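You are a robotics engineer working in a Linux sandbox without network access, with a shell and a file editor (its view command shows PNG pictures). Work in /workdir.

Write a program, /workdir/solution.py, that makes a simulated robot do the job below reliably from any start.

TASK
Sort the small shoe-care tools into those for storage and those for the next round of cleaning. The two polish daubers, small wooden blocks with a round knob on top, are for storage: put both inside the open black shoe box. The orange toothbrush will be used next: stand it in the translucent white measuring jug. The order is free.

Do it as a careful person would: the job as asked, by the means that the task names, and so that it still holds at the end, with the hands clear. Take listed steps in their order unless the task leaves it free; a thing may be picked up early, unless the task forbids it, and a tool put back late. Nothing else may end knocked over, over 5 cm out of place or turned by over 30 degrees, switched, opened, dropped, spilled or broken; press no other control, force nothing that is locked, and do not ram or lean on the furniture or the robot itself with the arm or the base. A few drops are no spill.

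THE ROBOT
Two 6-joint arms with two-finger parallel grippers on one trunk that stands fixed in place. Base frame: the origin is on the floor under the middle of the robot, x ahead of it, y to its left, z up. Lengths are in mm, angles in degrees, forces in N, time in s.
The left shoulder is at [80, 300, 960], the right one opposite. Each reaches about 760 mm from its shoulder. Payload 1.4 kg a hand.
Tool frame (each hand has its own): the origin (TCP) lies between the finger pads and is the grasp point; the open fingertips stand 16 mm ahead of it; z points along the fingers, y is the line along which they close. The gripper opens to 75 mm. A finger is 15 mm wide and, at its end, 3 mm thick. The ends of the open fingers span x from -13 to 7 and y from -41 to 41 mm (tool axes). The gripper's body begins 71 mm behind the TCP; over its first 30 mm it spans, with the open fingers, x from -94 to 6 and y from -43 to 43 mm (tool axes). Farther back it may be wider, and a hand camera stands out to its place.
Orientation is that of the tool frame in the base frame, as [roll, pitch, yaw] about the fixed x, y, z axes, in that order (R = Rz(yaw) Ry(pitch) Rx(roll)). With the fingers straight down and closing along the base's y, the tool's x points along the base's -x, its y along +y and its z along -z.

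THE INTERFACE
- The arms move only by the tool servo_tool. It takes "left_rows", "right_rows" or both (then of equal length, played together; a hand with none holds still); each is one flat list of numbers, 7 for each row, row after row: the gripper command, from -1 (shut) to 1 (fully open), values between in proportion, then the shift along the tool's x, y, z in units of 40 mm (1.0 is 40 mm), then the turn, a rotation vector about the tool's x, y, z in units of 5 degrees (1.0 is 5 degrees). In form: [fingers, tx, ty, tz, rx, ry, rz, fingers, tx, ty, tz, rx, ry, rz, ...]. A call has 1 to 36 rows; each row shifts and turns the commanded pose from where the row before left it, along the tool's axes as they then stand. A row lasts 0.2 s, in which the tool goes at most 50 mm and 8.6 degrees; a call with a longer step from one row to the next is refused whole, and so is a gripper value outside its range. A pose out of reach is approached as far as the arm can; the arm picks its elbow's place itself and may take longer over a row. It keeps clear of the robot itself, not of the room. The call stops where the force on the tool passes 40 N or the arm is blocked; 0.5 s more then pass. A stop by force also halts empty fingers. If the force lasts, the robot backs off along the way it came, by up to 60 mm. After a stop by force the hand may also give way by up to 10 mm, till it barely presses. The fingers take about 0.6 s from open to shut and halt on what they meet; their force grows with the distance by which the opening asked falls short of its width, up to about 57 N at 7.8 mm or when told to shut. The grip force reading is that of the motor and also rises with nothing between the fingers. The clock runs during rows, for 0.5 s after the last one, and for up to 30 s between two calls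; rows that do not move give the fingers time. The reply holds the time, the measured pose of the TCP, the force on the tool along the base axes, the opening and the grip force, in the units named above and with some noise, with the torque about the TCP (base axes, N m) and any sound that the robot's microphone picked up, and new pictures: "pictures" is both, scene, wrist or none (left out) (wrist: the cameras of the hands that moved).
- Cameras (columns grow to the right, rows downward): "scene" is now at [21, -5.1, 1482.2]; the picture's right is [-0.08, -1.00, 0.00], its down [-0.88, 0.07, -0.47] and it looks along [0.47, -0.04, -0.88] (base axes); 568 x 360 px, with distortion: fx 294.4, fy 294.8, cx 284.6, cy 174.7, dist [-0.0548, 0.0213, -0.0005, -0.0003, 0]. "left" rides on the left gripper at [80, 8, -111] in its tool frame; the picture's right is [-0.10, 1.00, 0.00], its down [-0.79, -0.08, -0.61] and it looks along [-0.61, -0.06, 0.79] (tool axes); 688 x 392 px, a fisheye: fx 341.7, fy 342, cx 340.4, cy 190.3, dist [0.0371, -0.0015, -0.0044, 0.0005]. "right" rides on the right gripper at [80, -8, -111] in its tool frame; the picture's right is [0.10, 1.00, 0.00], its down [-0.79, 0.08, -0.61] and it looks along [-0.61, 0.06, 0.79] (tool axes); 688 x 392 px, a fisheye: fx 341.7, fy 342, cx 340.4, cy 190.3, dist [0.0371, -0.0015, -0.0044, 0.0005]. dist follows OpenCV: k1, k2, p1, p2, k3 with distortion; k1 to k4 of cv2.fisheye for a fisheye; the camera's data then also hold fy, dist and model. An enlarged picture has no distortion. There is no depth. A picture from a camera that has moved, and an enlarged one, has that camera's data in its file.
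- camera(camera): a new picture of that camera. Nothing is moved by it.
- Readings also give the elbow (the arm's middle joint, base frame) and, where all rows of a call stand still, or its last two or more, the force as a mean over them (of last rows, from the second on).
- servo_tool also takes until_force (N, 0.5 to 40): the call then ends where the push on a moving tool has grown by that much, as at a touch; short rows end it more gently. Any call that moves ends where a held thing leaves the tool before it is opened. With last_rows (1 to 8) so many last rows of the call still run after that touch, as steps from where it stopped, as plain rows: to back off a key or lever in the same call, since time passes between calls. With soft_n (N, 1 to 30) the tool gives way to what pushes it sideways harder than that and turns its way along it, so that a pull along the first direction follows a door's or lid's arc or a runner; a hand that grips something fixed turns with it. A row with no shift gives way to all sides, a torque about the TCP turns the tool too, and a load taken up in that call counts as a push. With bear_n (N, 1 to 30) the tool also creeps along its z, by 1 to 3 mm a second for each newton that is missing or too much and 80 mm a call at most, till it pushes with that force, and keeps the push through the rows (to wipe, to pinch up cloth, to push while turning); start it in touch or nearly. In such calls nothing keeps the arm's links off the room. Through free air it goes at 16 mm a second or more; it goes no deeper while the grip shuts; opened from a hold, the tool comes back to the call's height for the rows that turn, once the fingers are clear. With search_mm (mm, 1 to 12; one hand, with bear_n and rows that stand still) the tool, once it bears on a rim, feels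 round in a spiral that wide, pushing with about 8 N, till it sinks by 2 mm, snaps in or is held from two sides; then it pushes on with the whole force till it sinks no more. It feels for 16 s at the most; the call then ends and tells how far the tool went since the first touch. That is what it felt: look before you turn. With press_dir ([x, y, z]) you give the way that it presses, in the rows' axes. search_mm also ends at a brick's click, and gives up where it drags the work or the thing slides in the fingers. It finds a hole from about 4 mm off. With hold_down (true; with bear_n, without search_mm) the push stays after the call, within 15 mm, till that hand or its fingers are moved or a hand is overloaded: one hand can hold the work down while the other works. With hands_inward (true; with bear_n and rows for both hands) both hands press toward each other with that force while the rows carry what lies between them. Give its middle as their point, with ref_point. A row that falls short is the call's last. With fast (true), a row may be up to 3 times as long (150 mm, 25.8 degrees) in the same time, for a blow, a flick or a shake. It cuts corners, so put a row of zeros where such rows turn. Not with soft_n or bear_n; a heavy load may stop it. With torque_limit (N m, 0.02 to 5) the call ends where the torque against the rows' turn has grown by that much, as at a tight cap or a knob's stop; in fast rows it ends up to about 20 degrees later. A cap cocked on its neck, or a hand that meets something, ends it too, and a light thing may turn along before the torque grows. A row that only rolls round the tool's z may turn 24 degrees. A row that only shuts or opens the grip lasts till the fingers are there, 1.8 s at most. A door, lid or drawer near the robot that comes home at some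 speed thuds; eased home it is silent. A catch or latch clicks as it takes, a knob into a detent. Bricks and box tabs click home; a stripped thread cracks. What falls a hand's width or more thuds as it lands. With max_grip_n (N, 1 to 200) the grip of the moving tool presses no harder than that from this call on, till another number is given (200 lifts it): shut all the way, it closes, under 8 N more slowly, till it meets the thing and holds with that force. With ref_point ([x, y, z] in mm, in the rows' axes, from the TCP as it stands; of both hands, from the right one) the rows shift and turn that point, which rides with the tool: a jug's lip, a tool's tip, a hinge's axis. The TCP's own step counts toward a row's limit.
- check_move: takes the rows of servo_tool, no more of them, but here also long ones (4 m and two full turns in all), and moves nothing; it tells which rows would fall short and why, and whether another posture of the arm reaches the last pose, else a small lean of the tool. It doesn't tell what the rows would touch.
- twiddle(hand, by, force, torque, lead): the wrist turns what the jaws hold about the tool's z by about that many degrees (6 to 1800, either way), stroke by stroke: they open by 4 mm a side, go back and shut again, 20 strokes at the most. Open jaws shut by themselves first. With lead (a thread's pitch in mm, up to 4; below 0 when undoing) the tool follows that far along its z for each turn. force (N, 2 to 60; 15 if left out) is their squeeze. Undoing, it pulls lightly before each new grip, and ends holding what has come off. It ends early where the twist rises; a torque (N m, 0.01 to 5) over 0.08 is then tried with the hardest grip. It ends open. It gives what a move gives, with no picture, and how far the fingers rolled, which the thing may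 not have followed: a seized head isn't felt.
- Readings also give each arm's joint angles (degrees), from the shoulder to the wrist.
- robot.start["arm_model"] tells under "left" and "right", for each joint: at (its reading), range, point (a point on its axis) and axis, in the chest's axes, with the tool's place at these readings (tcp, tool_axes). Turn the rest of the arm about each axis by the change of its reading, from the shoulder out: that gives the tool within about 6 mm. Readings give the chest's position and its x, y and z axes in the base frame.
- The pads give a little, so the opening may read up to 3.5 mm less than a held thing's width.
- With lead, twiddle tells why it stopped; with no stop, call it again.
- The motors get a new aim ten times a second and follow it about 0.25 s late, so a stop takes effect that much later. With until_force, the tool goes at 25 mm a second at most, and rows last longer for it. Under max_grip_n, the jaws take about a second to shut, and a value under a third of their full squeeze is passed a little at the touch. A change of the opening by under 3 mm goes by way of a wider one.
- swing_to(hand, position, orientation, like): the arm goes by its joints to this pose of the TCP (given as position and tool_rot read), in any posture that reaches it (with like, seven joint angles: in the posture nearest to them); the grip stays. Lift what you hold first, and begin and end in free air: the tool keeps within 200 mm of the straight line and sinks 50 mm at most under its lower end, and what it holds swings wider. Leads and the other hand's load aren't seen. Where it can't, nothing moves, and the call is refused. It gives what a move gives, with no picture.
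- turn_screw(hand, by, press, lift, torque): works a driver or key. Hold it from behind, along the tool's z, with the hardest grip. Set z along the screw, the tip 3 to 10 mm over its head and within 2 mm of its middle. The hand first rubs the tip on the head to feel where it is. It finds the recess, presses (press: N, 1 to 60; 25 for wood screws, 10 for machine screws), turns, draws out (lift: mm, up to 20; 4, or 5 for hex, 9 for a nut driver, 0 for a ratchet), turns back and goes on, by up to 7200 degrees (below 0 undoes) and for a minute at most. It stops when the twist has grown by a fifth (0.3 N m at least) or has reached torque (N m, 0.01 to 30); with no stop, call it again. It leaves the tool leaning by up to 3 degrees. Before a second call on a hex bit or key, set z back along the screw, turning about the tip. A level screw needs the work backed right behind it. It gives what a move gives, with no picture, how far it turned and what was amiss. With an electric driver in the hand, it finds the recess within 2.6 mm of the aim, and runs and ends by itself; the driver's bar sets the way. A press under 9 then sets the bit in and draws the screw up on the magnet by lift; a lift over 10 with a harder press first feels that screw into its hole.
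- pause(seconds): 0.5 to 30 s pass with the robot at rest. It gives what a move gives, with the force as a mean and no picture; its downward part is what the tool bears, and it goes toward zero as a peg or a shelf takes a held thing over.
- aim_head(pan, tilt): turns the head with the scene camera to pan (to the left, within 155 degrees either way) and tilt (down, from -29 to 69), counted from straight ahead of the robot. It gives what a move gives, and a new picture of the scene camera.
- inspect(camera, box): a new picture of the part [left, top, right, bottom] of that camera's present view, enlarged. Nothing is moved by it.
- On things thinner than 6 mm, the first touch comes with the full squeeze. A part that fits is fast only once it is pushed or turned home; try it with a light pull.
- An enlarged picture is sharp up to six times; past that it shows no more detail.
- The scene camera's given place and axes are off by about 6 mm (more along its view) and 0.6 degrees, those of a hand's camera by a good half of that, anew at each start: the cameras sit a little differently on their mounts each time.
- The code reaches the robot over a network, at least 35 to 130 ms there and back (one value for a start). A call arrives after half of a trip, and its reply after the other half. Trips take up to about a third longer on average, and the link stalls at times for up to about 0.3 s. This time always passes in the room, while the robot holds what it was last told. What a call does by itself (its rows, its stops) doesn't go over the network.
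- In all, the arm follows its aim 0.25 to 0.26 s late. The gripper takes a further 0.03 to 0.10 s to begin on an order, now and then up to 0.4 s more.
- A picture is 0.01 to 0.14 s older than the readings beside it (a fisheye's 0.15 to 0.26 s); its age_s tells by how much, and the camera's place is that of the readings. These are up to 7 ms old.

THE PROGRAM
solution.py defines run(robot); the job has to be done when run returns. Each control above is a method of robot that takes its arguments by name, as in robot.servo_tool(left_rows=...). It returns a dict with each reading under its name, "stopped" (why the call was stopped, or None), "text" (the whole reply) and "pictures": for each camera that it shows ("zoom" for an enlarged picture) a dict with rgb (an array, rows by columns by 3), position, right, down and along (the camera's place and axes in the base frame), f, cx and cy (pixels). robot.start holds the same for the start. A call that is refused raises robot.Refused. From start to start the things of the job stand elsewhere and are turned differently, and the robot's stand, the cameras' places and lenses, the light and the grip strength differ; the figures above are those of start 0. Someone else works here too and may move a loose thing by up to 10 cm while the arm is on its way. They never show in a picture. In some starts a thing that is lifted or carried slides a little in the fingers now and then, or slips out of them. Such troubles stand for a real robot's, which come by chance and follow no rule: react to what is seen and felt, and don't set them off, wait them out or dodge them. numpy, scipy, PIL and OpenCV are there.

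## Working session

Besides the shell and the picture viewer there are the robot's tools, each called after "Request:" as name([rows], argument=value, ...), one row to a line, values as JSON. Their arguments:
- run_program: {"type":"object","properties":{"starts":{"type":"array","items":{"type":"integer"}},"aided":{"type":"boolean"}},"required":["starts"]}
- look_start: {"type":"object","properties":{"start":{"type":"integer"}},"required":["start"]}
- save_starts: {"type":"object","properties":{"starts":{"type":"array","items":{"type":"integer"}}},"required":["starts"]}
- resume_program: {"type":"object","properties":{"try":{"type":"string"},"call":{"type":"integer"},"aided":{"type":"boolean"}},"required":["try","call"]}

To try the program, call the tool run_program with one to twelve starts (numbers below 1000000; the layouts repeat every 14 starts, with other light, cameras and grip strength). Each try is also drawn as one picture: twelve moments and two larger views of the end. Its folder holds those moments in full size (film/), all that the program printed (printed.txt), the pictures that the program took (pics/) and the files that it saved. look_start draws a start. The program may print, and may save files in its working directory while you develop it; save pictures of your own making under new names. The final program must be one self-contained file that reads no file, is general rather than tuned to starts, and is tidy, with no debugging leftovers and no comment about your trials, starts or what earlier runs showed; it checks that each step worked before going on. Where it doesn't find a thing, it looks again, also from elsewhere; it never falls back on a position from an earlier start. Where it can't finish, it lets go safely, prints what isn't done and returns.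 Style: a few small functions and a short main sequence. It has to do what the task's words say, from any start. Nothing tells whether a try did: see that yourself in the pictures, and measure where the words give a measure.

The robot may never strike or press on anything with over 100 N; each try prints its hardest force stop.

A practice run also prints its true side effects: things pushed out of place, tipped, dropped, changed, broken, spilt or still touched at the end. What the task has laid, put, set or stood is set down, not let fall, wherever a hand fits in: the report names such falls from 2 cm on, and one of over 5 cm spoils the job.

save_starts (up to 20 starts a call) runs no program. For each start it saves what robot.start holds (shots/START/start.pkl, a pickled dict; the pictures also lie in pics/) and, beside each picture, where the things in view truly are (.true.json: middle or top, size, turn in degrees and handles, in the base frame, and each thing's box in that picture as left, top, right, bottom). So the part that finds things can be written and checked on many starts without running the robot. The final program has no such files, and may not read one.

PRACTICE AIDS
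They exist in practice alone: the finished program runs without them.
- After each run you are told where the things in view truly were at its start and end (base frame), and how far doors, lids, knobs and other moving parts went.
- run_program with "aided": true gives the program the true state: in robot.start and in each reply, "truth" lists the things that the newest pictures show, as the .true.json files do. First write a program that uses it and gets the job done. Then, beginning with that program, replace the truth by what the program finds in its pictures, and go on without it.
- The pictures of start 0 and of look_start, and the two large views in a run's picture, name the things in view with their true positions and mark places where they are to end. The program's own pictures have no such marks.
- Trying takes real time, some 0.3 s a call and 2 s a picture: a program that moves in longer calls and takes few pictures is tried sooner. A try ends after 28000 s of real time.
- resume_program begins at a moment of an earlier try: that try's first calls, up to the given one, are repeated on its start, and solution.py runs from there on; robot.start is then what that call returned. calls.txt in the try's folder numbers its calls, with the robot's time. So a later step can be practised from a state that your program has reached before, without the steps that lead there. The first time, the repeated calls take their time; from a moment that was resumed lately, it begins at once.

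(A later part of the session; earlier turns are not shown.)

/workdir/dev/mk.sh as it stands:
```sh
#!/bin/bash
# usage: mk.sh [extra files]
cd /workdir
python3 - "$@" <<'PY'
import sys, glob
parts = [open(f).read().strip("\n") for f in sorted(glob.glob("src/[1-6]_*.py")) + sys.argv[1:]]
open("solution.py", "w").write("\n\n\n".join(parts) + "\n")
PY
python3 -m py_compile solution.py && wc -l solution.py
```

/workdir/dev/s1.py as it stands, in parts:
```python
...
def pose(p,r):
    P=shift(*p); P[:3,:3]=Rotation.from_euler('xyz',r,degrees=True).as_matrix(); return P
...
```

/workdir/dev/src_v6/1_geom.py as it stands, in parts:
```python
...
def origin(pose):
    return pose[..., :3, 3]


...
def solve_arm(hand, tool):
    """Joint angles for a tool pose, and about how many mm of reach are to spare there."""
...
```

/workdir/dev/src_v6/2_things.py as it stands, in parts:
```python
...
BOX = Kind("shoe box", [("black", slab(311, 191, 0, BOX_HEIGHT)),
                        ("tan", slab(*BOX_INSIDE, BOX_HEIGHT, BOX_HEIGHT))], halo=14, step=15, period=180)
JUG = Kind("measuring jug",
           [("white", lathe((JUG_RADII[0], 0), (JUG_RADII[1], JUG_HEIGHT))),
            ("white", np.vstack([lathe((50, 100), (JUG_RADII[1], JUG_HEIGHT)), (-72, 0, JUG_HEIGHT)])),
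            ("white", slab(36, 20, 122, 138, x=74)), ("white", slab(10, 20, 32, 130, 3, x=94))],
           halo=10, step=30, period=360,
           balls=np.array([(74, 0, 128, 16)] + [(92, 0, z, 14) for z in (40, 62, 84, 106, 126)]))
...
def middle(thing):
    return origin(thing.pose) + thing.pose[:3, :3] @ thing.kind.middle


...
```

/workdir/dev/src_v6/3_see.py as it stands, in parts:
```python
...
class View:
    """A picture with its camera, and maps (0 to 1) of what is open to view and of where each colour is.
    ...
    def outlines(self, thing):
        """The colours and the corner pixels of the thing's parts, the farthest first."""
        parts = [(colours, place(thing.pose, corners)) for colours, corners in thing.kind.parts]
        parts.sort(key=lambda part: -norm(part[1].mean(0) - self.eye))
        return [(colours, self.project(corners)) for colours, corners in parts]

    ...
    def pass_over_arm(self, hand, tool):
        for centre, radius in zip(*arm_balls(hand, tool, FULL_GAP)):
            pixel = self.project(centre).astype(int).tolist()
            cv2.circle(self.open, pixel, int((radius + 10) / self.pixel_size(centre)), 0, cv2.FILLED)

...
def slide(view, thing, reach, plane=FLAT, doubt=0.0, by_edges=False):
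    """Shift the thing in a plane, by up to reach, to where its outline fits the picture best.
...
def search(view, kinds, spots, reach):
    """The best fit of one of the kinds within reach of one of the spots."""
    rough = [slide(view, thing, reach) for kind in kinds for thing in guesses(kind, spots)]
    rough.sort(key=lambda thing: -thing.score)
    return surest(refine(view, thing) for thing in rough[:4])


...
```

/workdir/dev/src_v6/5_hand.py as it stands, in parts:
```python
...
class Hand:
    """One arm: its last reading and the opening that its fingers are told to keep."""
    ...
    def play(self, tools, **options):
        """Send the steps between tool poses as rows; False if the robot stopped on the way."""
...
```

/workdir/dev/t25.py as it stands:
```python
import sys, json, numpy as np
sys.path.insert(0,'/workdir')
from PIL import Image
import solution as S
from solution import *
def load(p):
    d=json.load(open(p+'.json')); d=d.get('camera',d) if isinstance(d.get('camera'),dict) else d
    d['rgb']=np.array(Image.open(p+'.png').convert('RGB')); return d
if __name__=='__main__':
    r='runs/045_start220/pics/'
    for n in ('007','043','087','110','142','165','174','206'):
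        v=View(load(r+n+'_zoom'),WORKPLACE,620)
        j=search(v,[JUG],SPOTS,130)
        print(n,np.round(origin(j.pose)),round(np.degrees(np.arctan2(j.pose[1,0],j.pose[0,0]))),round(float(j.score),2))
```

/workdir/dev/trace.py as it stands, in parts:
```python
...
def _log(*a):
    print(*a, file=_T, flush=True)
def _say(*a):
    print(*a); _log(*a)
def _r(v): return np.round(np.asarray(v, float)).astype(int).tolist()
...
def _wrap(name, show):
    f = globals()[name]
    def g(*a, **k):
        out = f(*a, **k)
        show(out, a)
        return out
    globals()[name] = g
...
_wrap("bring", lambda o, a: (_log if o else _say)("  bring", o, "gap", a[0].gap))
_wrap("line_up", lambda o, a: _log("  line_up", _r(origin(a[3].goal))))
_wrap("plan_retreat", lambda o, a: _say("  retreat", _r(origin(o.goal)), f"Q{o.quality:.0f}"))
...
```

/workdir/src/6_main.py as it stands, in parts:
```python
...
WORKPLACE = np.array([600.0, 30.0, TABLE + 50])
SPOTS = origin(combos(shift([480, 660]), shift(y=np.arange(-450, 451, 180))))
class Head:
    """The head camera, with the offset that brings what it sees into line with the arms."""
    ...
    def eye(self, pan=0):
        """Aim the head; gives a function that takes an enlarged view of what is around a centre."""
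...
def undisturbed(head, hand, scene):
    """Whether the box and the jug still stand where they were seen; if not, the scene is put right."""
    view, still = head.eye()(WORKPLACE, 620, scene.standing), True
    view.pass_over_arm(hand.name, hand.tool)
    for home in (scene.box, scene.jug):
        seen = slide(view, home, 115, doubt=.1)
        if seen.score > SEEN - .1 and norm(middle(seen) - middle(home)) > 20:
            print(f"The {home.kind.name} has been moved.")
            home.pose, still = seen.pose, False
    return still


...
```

Request:
resume_program(try="068_start301", call=61, aided=true)

```text
start 301: the program ran to its end; ended at 103 s after 1 calls; force stops 0; side effects: toothbrush is still touched; picture: runs/070_start301/film.png
truly, at the start (base frame, mm): black polish dauber middle [624.0, -47.0, 790.0], turned -54.0 degrees; shoe box middle [610.0, 240.0, 808.0], turned -90.0 degrees; brown polish dauber middle [683.0, 44.0, 790.0], turned 102.0 degrees; toothbrush middle [526.0, -87.0, 758.0], turned -73.0 degrees; measuring jug middle [581.0, -378.0, 822.0], turned -21.0 degrees; box lid middle [610.0, 620.0, 768.0], turned -90.0 degrees; front box flap middle [780.0, 485.0, 954.0], turned to 0.1 degrees (shut -245.0, open 0.0); wooden shoe brush middle [815.0, -335.0, 767.0], turned -32.0 degrees; scrubber handle middle [811.0, -171.0, 803.0], turned to 14.9 degrees (shut 0.0, open 80.0)
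truly, at the end (base frame, mm): black polish dauber middle [636.0, 141.0, 794.0], turned -91.0 degrees; shoe box middle [610.0, 240.0, 808.0], turned -90.0 degrees; brown polish dauber middle [683.0, 44.0, 790.0], turned 102.0 degrees; toothbrush middle [524.0, -89.0, 758.0], turned -69.0 degrees; measuring jug middle [581.0, -378.0, 822.0], turned -21.0 degrees; scrubber handle middle [811.0, -171.0, 803.0], turned to 14.9 degrees (shut 0.0, open 80.0); scrubber pad middle [871.0, -201.0, 759.0]; white scrubber middle [878.0, -205.0, 778.0], turned -27.0 degrees; wooden shoe brush middle [815.0, -335.0, 767.0], turned -32.0 degrees; cream charging lead middle [945.0, -252.0, 850.0]
truly, parts that move: front box flap turns from -245 (shut) to 0 (open) degrees: 0.1 at the start, 0.1 to 0.1 on the way, 0.1 at the end; scrubber handle turns from 0 (shut) to 80 (open) degrees: 14.9 at the start, 14.9 to 14.9 on the way, 14.9 at the end; right box flap turns from -255 (shut) to 0 (open) degrees: 0.1 at the start, 0.1 to 0.1 on the way, 0.1 at the end
right gap 7.6 at [ 542. -122.  769.] [165.7, 48.1, 96.3] F [-7.1, -3.0, 6.2] 55.0
{'name': 'toothbrush', 'centre': [524.0, -89.0, 758.0], 'size': [190.0, 15.0, 17.0], 'yaw': -69.0, 'tilt': 4, 'foot_top_z': [749.0, 767.0], 'handles': [[510.0, -53.0, 754.0]]}
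```

Request:
resume_program(try="068_start301", call=186, aided=true)

```text
start 301: the program ran to its end; ended at 343 s after 1 calls; force stops 3, the hardest at 40 N; side effects: toothbrush is still touched; picture: runs/071_start301/film.png
truly, at the start (base frame, mm): black polish dauber middle [624.0, -47.0, 790.0], turned -54.0 degrees; shoe box middle [610.0, 240.0, 808.0], turned -90.0 degrees; brown polish dauber middle [683.0, 44.0, 790.0], turned 102.0 degrees; toothbrush middle [526.0, -87.0, 758.0], turned -73.0 degrees; measuring jug middle [581.0, -378.0, 822.0], turned -21.0 degrees; box lid middle [610.0, 620.0, 768.0], turned -90.0 degrees; front box flap middle [780.0, 485.0, 954.0], turned to 0.1 degrees (shut -245.0, open 0.0); wooden shoe brush middle [815.0, -335.0, 767.0], turned -32.0 degrees; scrubber handle middle [811.0, -171.0, 803.0], turned to 14.9 degrees (shut 0.0, open 80.0)
truly, at the end (base frame, mm): black polish dauber middle [636.0, 141.0, 794.0], turned -91.0 degrees; shoe box middle [610.0, 240.0, 808.0], turned -90.0 degrees; brown polish dauber middle [683.0, 44.0, 790.0], turned 102.0 degrees; toothbrush middle [612.0, -66.0, 758.0], turned -97.0 degrees; measuring jug middle [581.0, -378.0, 822.0], turned -21.0 degrees; scrubber handle middle [811.0, -171.0, 803.0], turned to 14.9 degrees (shut 0.0, open 80.0); scrubber pad middle [871.0, -201.0, 759.0]; white scrubber middle [878.0, -205.0, 778.0], turned -27.0 degrees; wooden shoe brush middle [815.0, -335.0, 767.0], turned -32.0 degrees; cream charging lead middle [945.0, -252.0, 850.0]
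truly, parts that move: front box flap turns from -245 (shut) to 0 (open) degrees: 0.1 at the start, 0.1 to 0.1 on the way, 0.1 at the end; scrubber handle turns from 0 (shut) to 80 (open) degrees: 14.9 at the start, 14.9 to 14.9 on the way, 14.9 at the end
right gap 8.6 at [ 608. -111.  772.] [174.2, -19.9, 84.9] F [-9.1, -2.9, 6.2] 55.0
{'name': 'toothbrush', 'centre': [612.0, -66.0, 758.0], 'size': [190.0, 15.0, 17.0], 'yaw': -97.0, 'tilt': 3, 'foot_top_z': [750.0, 767.0], 'handles': [[617.0, -28.0, 754.0]]}
```

```bash
cd /workdir; ls runs/070_start301/pics runs/071_start301/pics; python3 - <<'E'
import glob,numpy as np
from PIL import Image
fs=[sorted(glob.glob(f'runs/{r}_start301/pics/*right.png'))[-1] for r in ('070','071')]
Image.fromarray(np.hstack([np.array(Image.open(f).convert('RGB'))[:300,200:500] for f in fs])).resize((1200,600)).save('dev/v.png')
E
```

```text
runs/070_start301/pics:
079_right.json
079_right.png

runs/071_start301/pics:
225_right.json
225_right.png
```

View /workdir/dev/v.png

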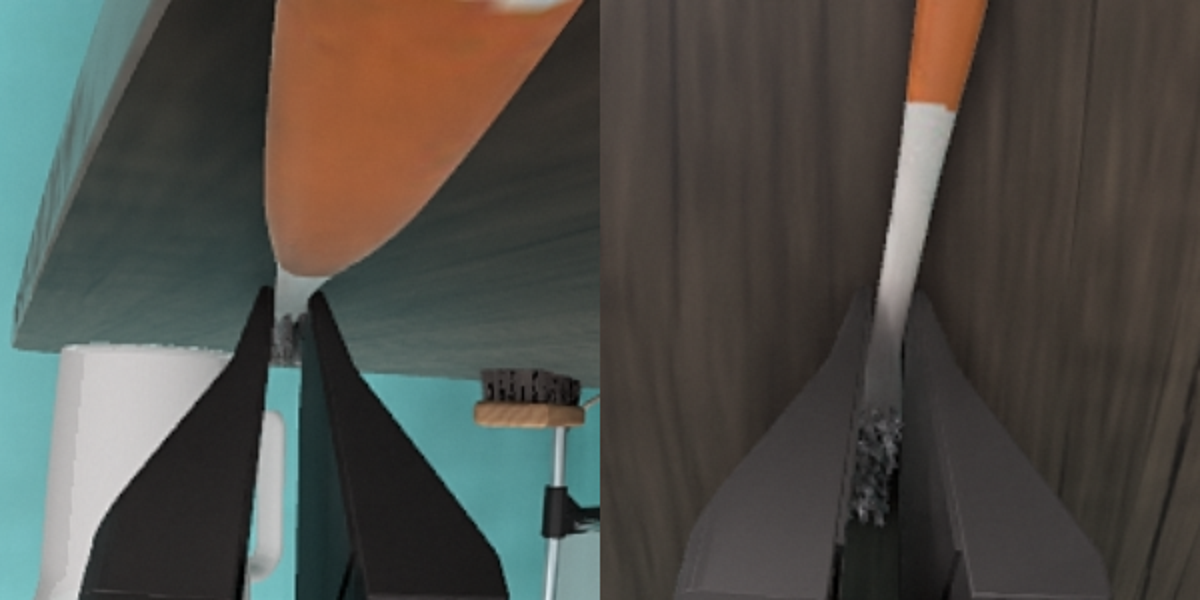

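```bash
cd /workdir; cat > dev/peek2.py <<'E'
def run(robot):
    h = Hand(robot, "right")
    def show(tag):
        r = h.reading
        print(tag, "gap", h.gap, "at", np.round(origin(h.tool)), r["right_tool_rot"], "F", r["right_ft_force"], r["right_grasp_force"], "joints", r["right_joint angles"], "spare", np.round(solve_arm("right", h.tool)[1]), r.get("stopped"))
    show("start")
    r = robot.camera(camera="right")
    for t in r.get("truth", []):
        if "tooth" in t["name"]: print({k: t[k] for k in t if k != "box"})
    h.opening = 0
    h.play(np.array([np.eye(4)] * 2)); show("shut")
    h.play(np.array([np.eye(4)] * 3)); show("shut2")
    robot.camera(camera="right")
E
dev/mk.sh dev/peek2.py
```

```text
1267 solution.py
```

Request:
resume_program(try="068_start301", call=154, aided=true)

```text
start 301: the program ran to its end; ended at 285 s after 4 calls; force stops 1, the hardest at 40 N; side effects: toothbrush is still touched; picture: runs/072_start301/film.png
truly, at the start (base frame, mm): black polish dauber middle [624.0, -47.0, 790.0], turned -54.0 degrees; shoe box middle [610.0, 240.0, 808.0], turned -90.0 degrees; brown polish dauber middle [683.0, 44.0, 790.0], turned 102.0 degrees; toothbrush middle [526.0, -87.0, 758.0], turned -73.0 degrees; measuring jug middle [581.0, -378.0, 822.0], turned -21.0 degrees; box lid middle [610.0, 620.0, 768.0], turned -90.0 degrees; front box flap middle [780.0, 485.0, 954.0], turned to 0.1 degrees (shut -245.0, open 0.0); wooden shoe brush middle [815.0, -335.0, 767.0], turned -32.0 degrees; scrubber handle middle [811.0, -171.0, 803.0], turned to 14.9 degrees (shut 0.0, open 80.0)
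truly, at the end (base frame, mm): black polish dauber middle [636.0, 141.0, 794.0], turned -91.0 degrees; shoe box middle [610.0, 240.0, 808.0], turned -90.0 degrees; brown polish dauber middle [683.0, 44.0, 790.0], turned 102.0 degrees; toothbrush middle [578.0, -55.0, 758.0], turned -89.0 degrees; measuring jug middle [581.0, -378.0, 822.0], turned -21.0 degrees; scrubber handle middle [811.0, -171.0, 803.0], turned to 14.9 degrees (shut 0.0, open 80.0); scrubber pad middle [871.0, -201.0, 759.0]; white scrubber middle [878.0, -205.0, 778.0], turned -27.0 degrees; wooden shoe brush middle [815.0, -335.0, 767.0], turned -32.0 degrees; charging lead plug middle [895.0, 281.0, 753.0], turned 165.0 degrees; cream charging lead middle [945.0, -252.0, 850.0]
truly, parts that move: front box flap turns from -245 (shut) to 0 (open) degrees: 0.1 at the start, 0.1 to 0.1 on the way, 0.1 at the end; scrubber handle turns from 0 (shut) to 80 (open) degrees: 14.9 at the start, 14.9 to 14.9 on the way, 14.9 at the end
start gap 15.7 at [564.  -8. 784.] [-165.9, 37.3, -78.0] F [-8.0, -3.8, 6.0] 1.3 joints [25.0, 62.6, 0.0, 58.8, 33.1, 58.8, -65.0] spare 39.0 None
{'name': 'toothbrush', 'centre': [571.0, -56.0, 758.0], 'size': [190.0, 15.0, 17.0], 'yaw': -88.0, 'tilt': 16, 'foot_top_z': [748.0, 769.0], 'handles': [[571.0, -18.0, 754.0]]}
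shut gap 0.0 at [567.  -7. 784.] [-165.0, 37.4, -77.4] F [-5.2, -2.6, 4.9] 41.3 joints [25.0, 62.7, 0.0, 58.6, 32.3, 58.9, -65.0] spare 39.0 None
shut2 gap 0.0 at [567.  -7. 784.] [-164.9, 37.4, -77.4] F [-6.2, -2.9, 5.2] 41.9 joints [25.0, 62.7, 0.0, 58.6, 32.3, 58.9, -65.0] spare 39.0 None
```

```bash
cd /workdir; dev/mk.sh; awk '{printf "%s:%s:%s ", $1,$2,substr($4,1,3)}' runs/068_start300/calls.txt | fold -w 220 | tail -9; echo; cat > dev/s10.py <<'E'
from s1 import *
import os
r='/workdir/runs/068_start300/pics/'
for f in sorted(glob.glob(r+'*_zoom.png')):
    p=load(f[:-4])
    if p['f']<520:
        v=View(p,WORKPLACE,620); b=search(v,[BOX],SPOTS,130)
        print(os.path.basename(f)[:3],np.round(origin(b.pose))[:2],round(np.degrees(np.arctan2(b.pose[1,0],b.pose[0,0]))),round(float(b.score),2),end=' | ')
E
python3 dev/s10.py
```

```text
1252 solution.py
107:205.4:ser 108:206.4:ser 109:209.0:ser 110:215.0:ser 111:215.9:ser 112:217.0:aim 113:217.2:ins 114:219.8:ser 115:224.4:ser 116:225.8:ser 117:226.8:ser 118:229.4:ser 119:235.2:ser 120:236.3:aim 121:236.4:ins 122:238.8:
ins 123:248.3:ser 124:249.3:ser 125:250.4:aim 126:250.5:ins 127:251.5:ser 128:253.7:ser 129:255.1:ser 130:256.3:ser 131:257.3:ser 132:257.4:cam 133:261.5:ser 134:263.1:ser 135:267.7:ser 136:268.7:ser 137:269.7:ser 138:27
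4.3:ser 139:275.3:ser 140:276.3:ser 141:279.1:ser 142:283.6:ser 143:284.7:aim 144:284.8:ins 145:286.0:aim 146:286.1:ins 147:287.8:ser 148:288.9:aim 149:289.0:ins 150:293.7:ser 151:294.7:ser 152:297.1:ser 153:298.1:ser 15
4:302.7:ser 155:307.3:ser 156:308.7:ser 157:309.7:ser 158:312.3:ser 159:318.1:ser 160:319.2:aim 161:319.3:ins 162:321.9:ins 163:330.8:ser 164:331.9:aim 165:332.0:ins 166:333.9:ser 167:334.9:ser 168:337.3:ser 169:343.1:se
r 170:344.2:aim 171:344.3:ins 172:346.5:ins 173:355.5:ser 174:356.6:aim 175:356.7:ins 176:358.8:ser 177:359.8:ser 178:359.8:cam 179:363.3:ser 180:364.9:ser 181:365.9:ser 182:370.5:ser 183:371.5:ser 184:372.4:ser 185:377.
0:ser 186:378.0:ser 187:379.0:ser 188:381.8:ser 189:383.5:ser 190:384.6:aim 191:384.9:ins 192:387.5:ser 193:388.7:ser 194:389.7:ser 195:394.3:ser 196:395.8:ser 197:396.7:ser 198:399.3:ser 199:403.1:ser 200:404.2:aim 201:
404.3:ins 202:406.5:ins 203:415.1:ser 204:416.2:aim 205:416.4:ins 206:418.4:ser 207:419.4:ser 208:419.5:cam 209:423.1:ser 210:424.7:ser 211:425.7:ser 212:430.3:ser 213:431.3:ser 214:432.3:ser 215:436.9:ser 216:437.9:ser 
217:438.9:ser 218:441.7:ser 219:449.5:ser 220:450.6:aim 221:450.7:ins 222:451.8:aim 223:451.9:ins 224:454.9:ser 225:455.9:ser 226:456.9:ser 227:461.5:ser 228:462.9:ser 229:463.9:ser 230:466.7:ser 231:469.7:ser 232:470.8:
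aim 233:470.9:ins 234:474.1:ins 
007 [557. 225.] 90 0.89 | 015 [618. 170.] 1 0.38 | 030 [560. 226.] 90 0.85 | 041 [560. 226.] 90 0.87 | 047 [560. 226.] 90 0.89 | 060 [560. 226.] 90 0.88 | 072 [560. 226.] 90 0.87 | 078 [621. 164.] -1 0.43 | 095 [557. 226.] 90 0.82 | 106 [558. 226.] 90 0.86 | 112 [558. 226.] 90 0.86 | 135 [559. 227.] 90 0.88 | 144 [559. 227.] 90 0.85 | 150 [559. 227.] 90 0.87 | 170 [559. 225.] 90 0.86 | 175 [559. 225.] 90 0.86 | 188 [559. 225.] 90 0.86 | 192 [560. 227.] 90 0.66 | 198 [559. 225.] 90 0.86 | 202 [560. 226.] 90 0.87 | 219 [558. 226.] 90 0.87 | 229 [558. 226.] 90 0.87 | 233 [559. 225.] 90 0.83 | 250 [559. 226.] 90 0.88 | 262 [559. 225.] 90 0.87 | 
```

```bash
cd /workdir; ls runs/068_start300/pics | grep png | tr '\n' ' ' | cut -c600-1100; cat > dev/s11.py <<'E'
from s1 import *
r='/workdir/runs/068_start300/pics/'
p0=load(r+'188_zoom'); v0=View(p0,WORKPLACE,620); b=search(v0,[BOX],SPOTS,130)
ims=[]
for n in ('188','192'):
    p=load(r+n+'_zoom'); v=View(p,WORKPLACE,620,[b]); s=slide(v,b,115,doubt=.1); print(n,np.round(middle(s)-middle(b)),s.score)
    im=np.ascontiguousarray(p['rgb']).copy()
    for _,px in v.outlines(b): cv2.polylines(im,[cv2.convexHull(px.astype(np.int32))],True,(0,255,0),1)
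    ims.append(im)
Image.fromarray(np.hstack(ims)).save('/workdir/dev/v.png')
E
python3 dev/s11.py
```

```text
png 149_scene.png 150_zoom.png 156_right.png 169_scene.png 170_zoom.png 171_scene.png 172_zoom.png 174_scene.png 175_zoom.png 187_scene.png 188_zoom.png 189_zoom.png 191_scene.png 192_zoom.png 197_scene.png 198_zoom.png 199_zoom.png 201_scene.png 202_zoom.png 205_right.png 218_scene.png 219_zoom.png 228_scene.png 229_zoom.png 230_zoom.png 232_scene.png 233_zoom.png 236_right.png 249_scene.png 250_zoom.png 251_scene.png 252_zoom.png 261_scene.png 262_zoom.png 263_zoom.png 
188 [3. 3. 0.] 0.6550868443944141
192 [3. 3. 0.] 0.4896167807080432
```

View /workdir/dev/v.png

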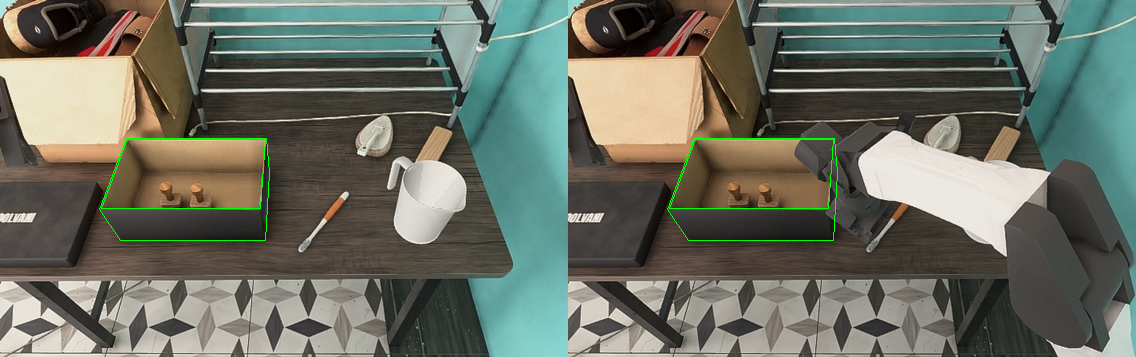

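```bash
cd /workdir; cat > dev/peek2.py <<'E'
import pickle
def run(robot):
    h = Hand(robot, "right")
    view = Head(robot).eye()(WORKPLACE, 620, [])
    pickle.dump(dict(pic=view.camera, tool=h.tool), open("und.pkl", "wb"))
E
dev/mk.sh dev/peek2.py
```

```text
1259 solution.py
```

Request:
resume_program(try="068_start300", call=163)

```text
start 300: the program ran to its end; ended at 332 s after 2 calls; force stops 0; side effects: none; picture: runs/073_start300/film.png
truly, at the start (base frame, mm): black polish dauber middle [444.0, 24.0, 790.0], turned -87.0 degrees; shoe box middle [567.0, 227.0, 808.0], turned 89.0 degrees; brown polish dauber middle [651.0, 26.0, 790.0], turned 21.0 degrees; toothbrush middle [560.0, -90.0, 758.0], turned -19.0 degrees; measuring jug middle [521.0, -251.0, 822.0], turned 33.0 degrees; wooden shoe brush middle [715.0, -335.0, 767.0], turned -32.0 degrees; front box flap middle [680.0, 485.0, 954.0], turned to 0.1 degrees (shut -245.0, open 0.0); scrubber handle middle [711.0, -171.0, 803.0], turned to 14.9 degrees (shut 0.0, open 80.0); box lid middle [510.0, 620.0, 768.0], turned -90.0 degrees; white scrubber middle [778.0, -205.0, 778.0], turned -27.0 degrees; scrubber pad middle [771.0, -201.0, 759.0]; charging lead plug middle [795.0, 281.0, 753.0], turned 165.0 degrees
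truly, at the end (base frame, mm): black polish dauber middle [554.0, 217.0, 794.0], turned 89.0 degrees; shoe box middle [567.0, 227.0, 808.0], turned 89.0 degrees; brown polish dauber middle [559.0, 284.0, 794.0], turned 92.0 degrees; toothbrush middle [518.0, -57.0, 758.0], turned 144.0 degrees; measuring jug middle [521.0, -251.0, 822.0], turned 33.0 degrees; scrubber handle middle [711.0, -171.0, 803.0], turned to 14.9 degrees (shut 0.0, open 80.0); front box flap middle [680.0, 485.0, 954.0], turned to 0.1 degrees (shut -245.0, open 0.0); white scrubber middle [778.0, -205.0, 778.0], turned -27.0 degrees; scrubber pad middle [771.0, -201.0, 759.0]; wooden shoe brush middle [715.0, -335.0, 767.0], turned -32.0 degrees; box lid middle [510.0, 620.0, 768.0], turned -90.0 degrees; cream charging lead middle [845.0, -252.0, 850.0]
truly, parts that move: front box flap turns from -245 (shut) to 0 (open) degrees: 0.1 at the start, 0.1 to 0.1 on the way, 0.1 at the end; scrubber handle turns from 0 (shut) to 80 (open) degrees: 14.9 at the start, 14.9 to 14.9 on the way, 14.9 at the end; right box flap turns from -255 (shut) to 0 (open) degrees: 0.1 at the start, 0.1 to 0.1 on the way, 0.1 at the end
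```

```bash
cd /workdir; dev/mk.sh; cat > dev/s11.py <<'E'
from s1 import *
r='/workdir/runs/068_start300/pics/'
d=pickle.load(open('/workdir/runs/073_start300/und.pkl','rb'))
p0=load(r+'188_zoom'); v0=View(p0,WORKPLACE,620); b=search(v0,[BOX],SPOTS,130); j=search(v0,[JUG],SPOTS,130)
ims=[]
for p in (load(r+'192_zoom'),d['pic']):
    v=View(p,WORKPLACE,620,[b,j]); v.pass_over_arm('right',d['tool'])
    for e in (False,True):
        s=slide(v,b,115,doubt=.1,by_edges=e); print(e,np.round(middle(s)-middle(b)),round(s.score,2),'in place',round(slide(v,b,10,by_edges=e).score,2))
    s=slide(v,b,115,doubt=.1)
    im=(np.ascontiguousarray(p['rgb'])*(.5+.5*v.open[...,None])).astype(np.uint8)
    for t,c in ((b,(0,255,0)),(s,(255,0,255))):
        for _,px in v.outlines(t): cv2.polylines(im,[cv2.convexHull(px.astype(np.int32))],True,c,1)
    ims.append(im)
ims[1]=(np.dstack([v.colours['tan']]*3)*255).astype(np.uint8)
Image.fromarray(np.hstack(ims)).save('/workdir/dev/v.png')
E
python3 dev/s11.py
```

```text
1252 solution.py
False [  3. -76.   0.] 0.52 in place 0.48
True [0. 0. 0.] 0.64 in place 0.64
False [  0. -79.   0.] 0.53 in place 0.48
True [0. 0. 0.] 0.64 in place 0.64
```

View /workdir/dev/v.png

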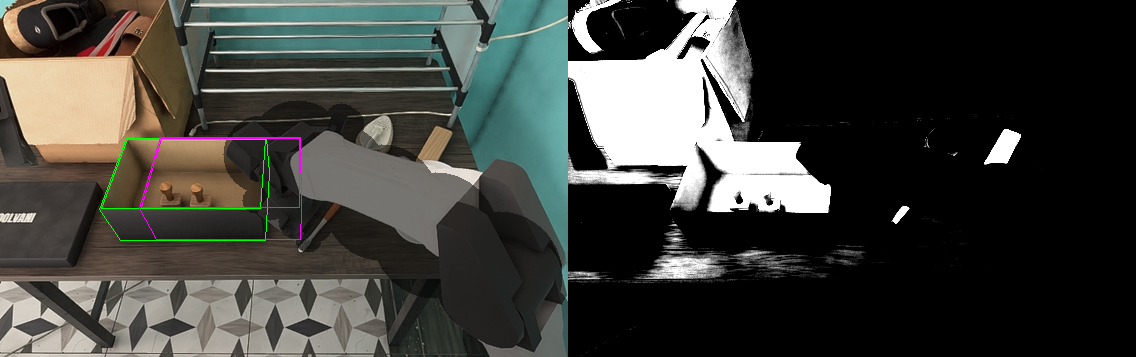

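```bash
cd /workdir; sed -i 's/        seen = slide(view, home, 115, doubt=.1)$/        seen = slide(view, home, 115, doubt=.1, by_edges=home is scene.box)/' src/6_main.py; grep -n "115" src/6_main.py
python3 - <<'E'
p='dev/trace.py'; s=open(p).read()
s=s.replace('''_wrap("line_up", lambda o, a: _log("  line_up", _r(origin(a[3].goal))))''','''_wrap("line_up", lambda o, a: (_log if o else _say)("  line_up", o, _r(origin(a[3].goal))))
_wrap("check_grip", lambda o, a: _say("  check", o))''')
open(p,'w').write(s)
E
dev/mk.sh dev/trace.py
```

```text
98:        seen = slide(view, home, 115, doubt=.1, by_edges=home is scene.box)
1332 solution.py
```

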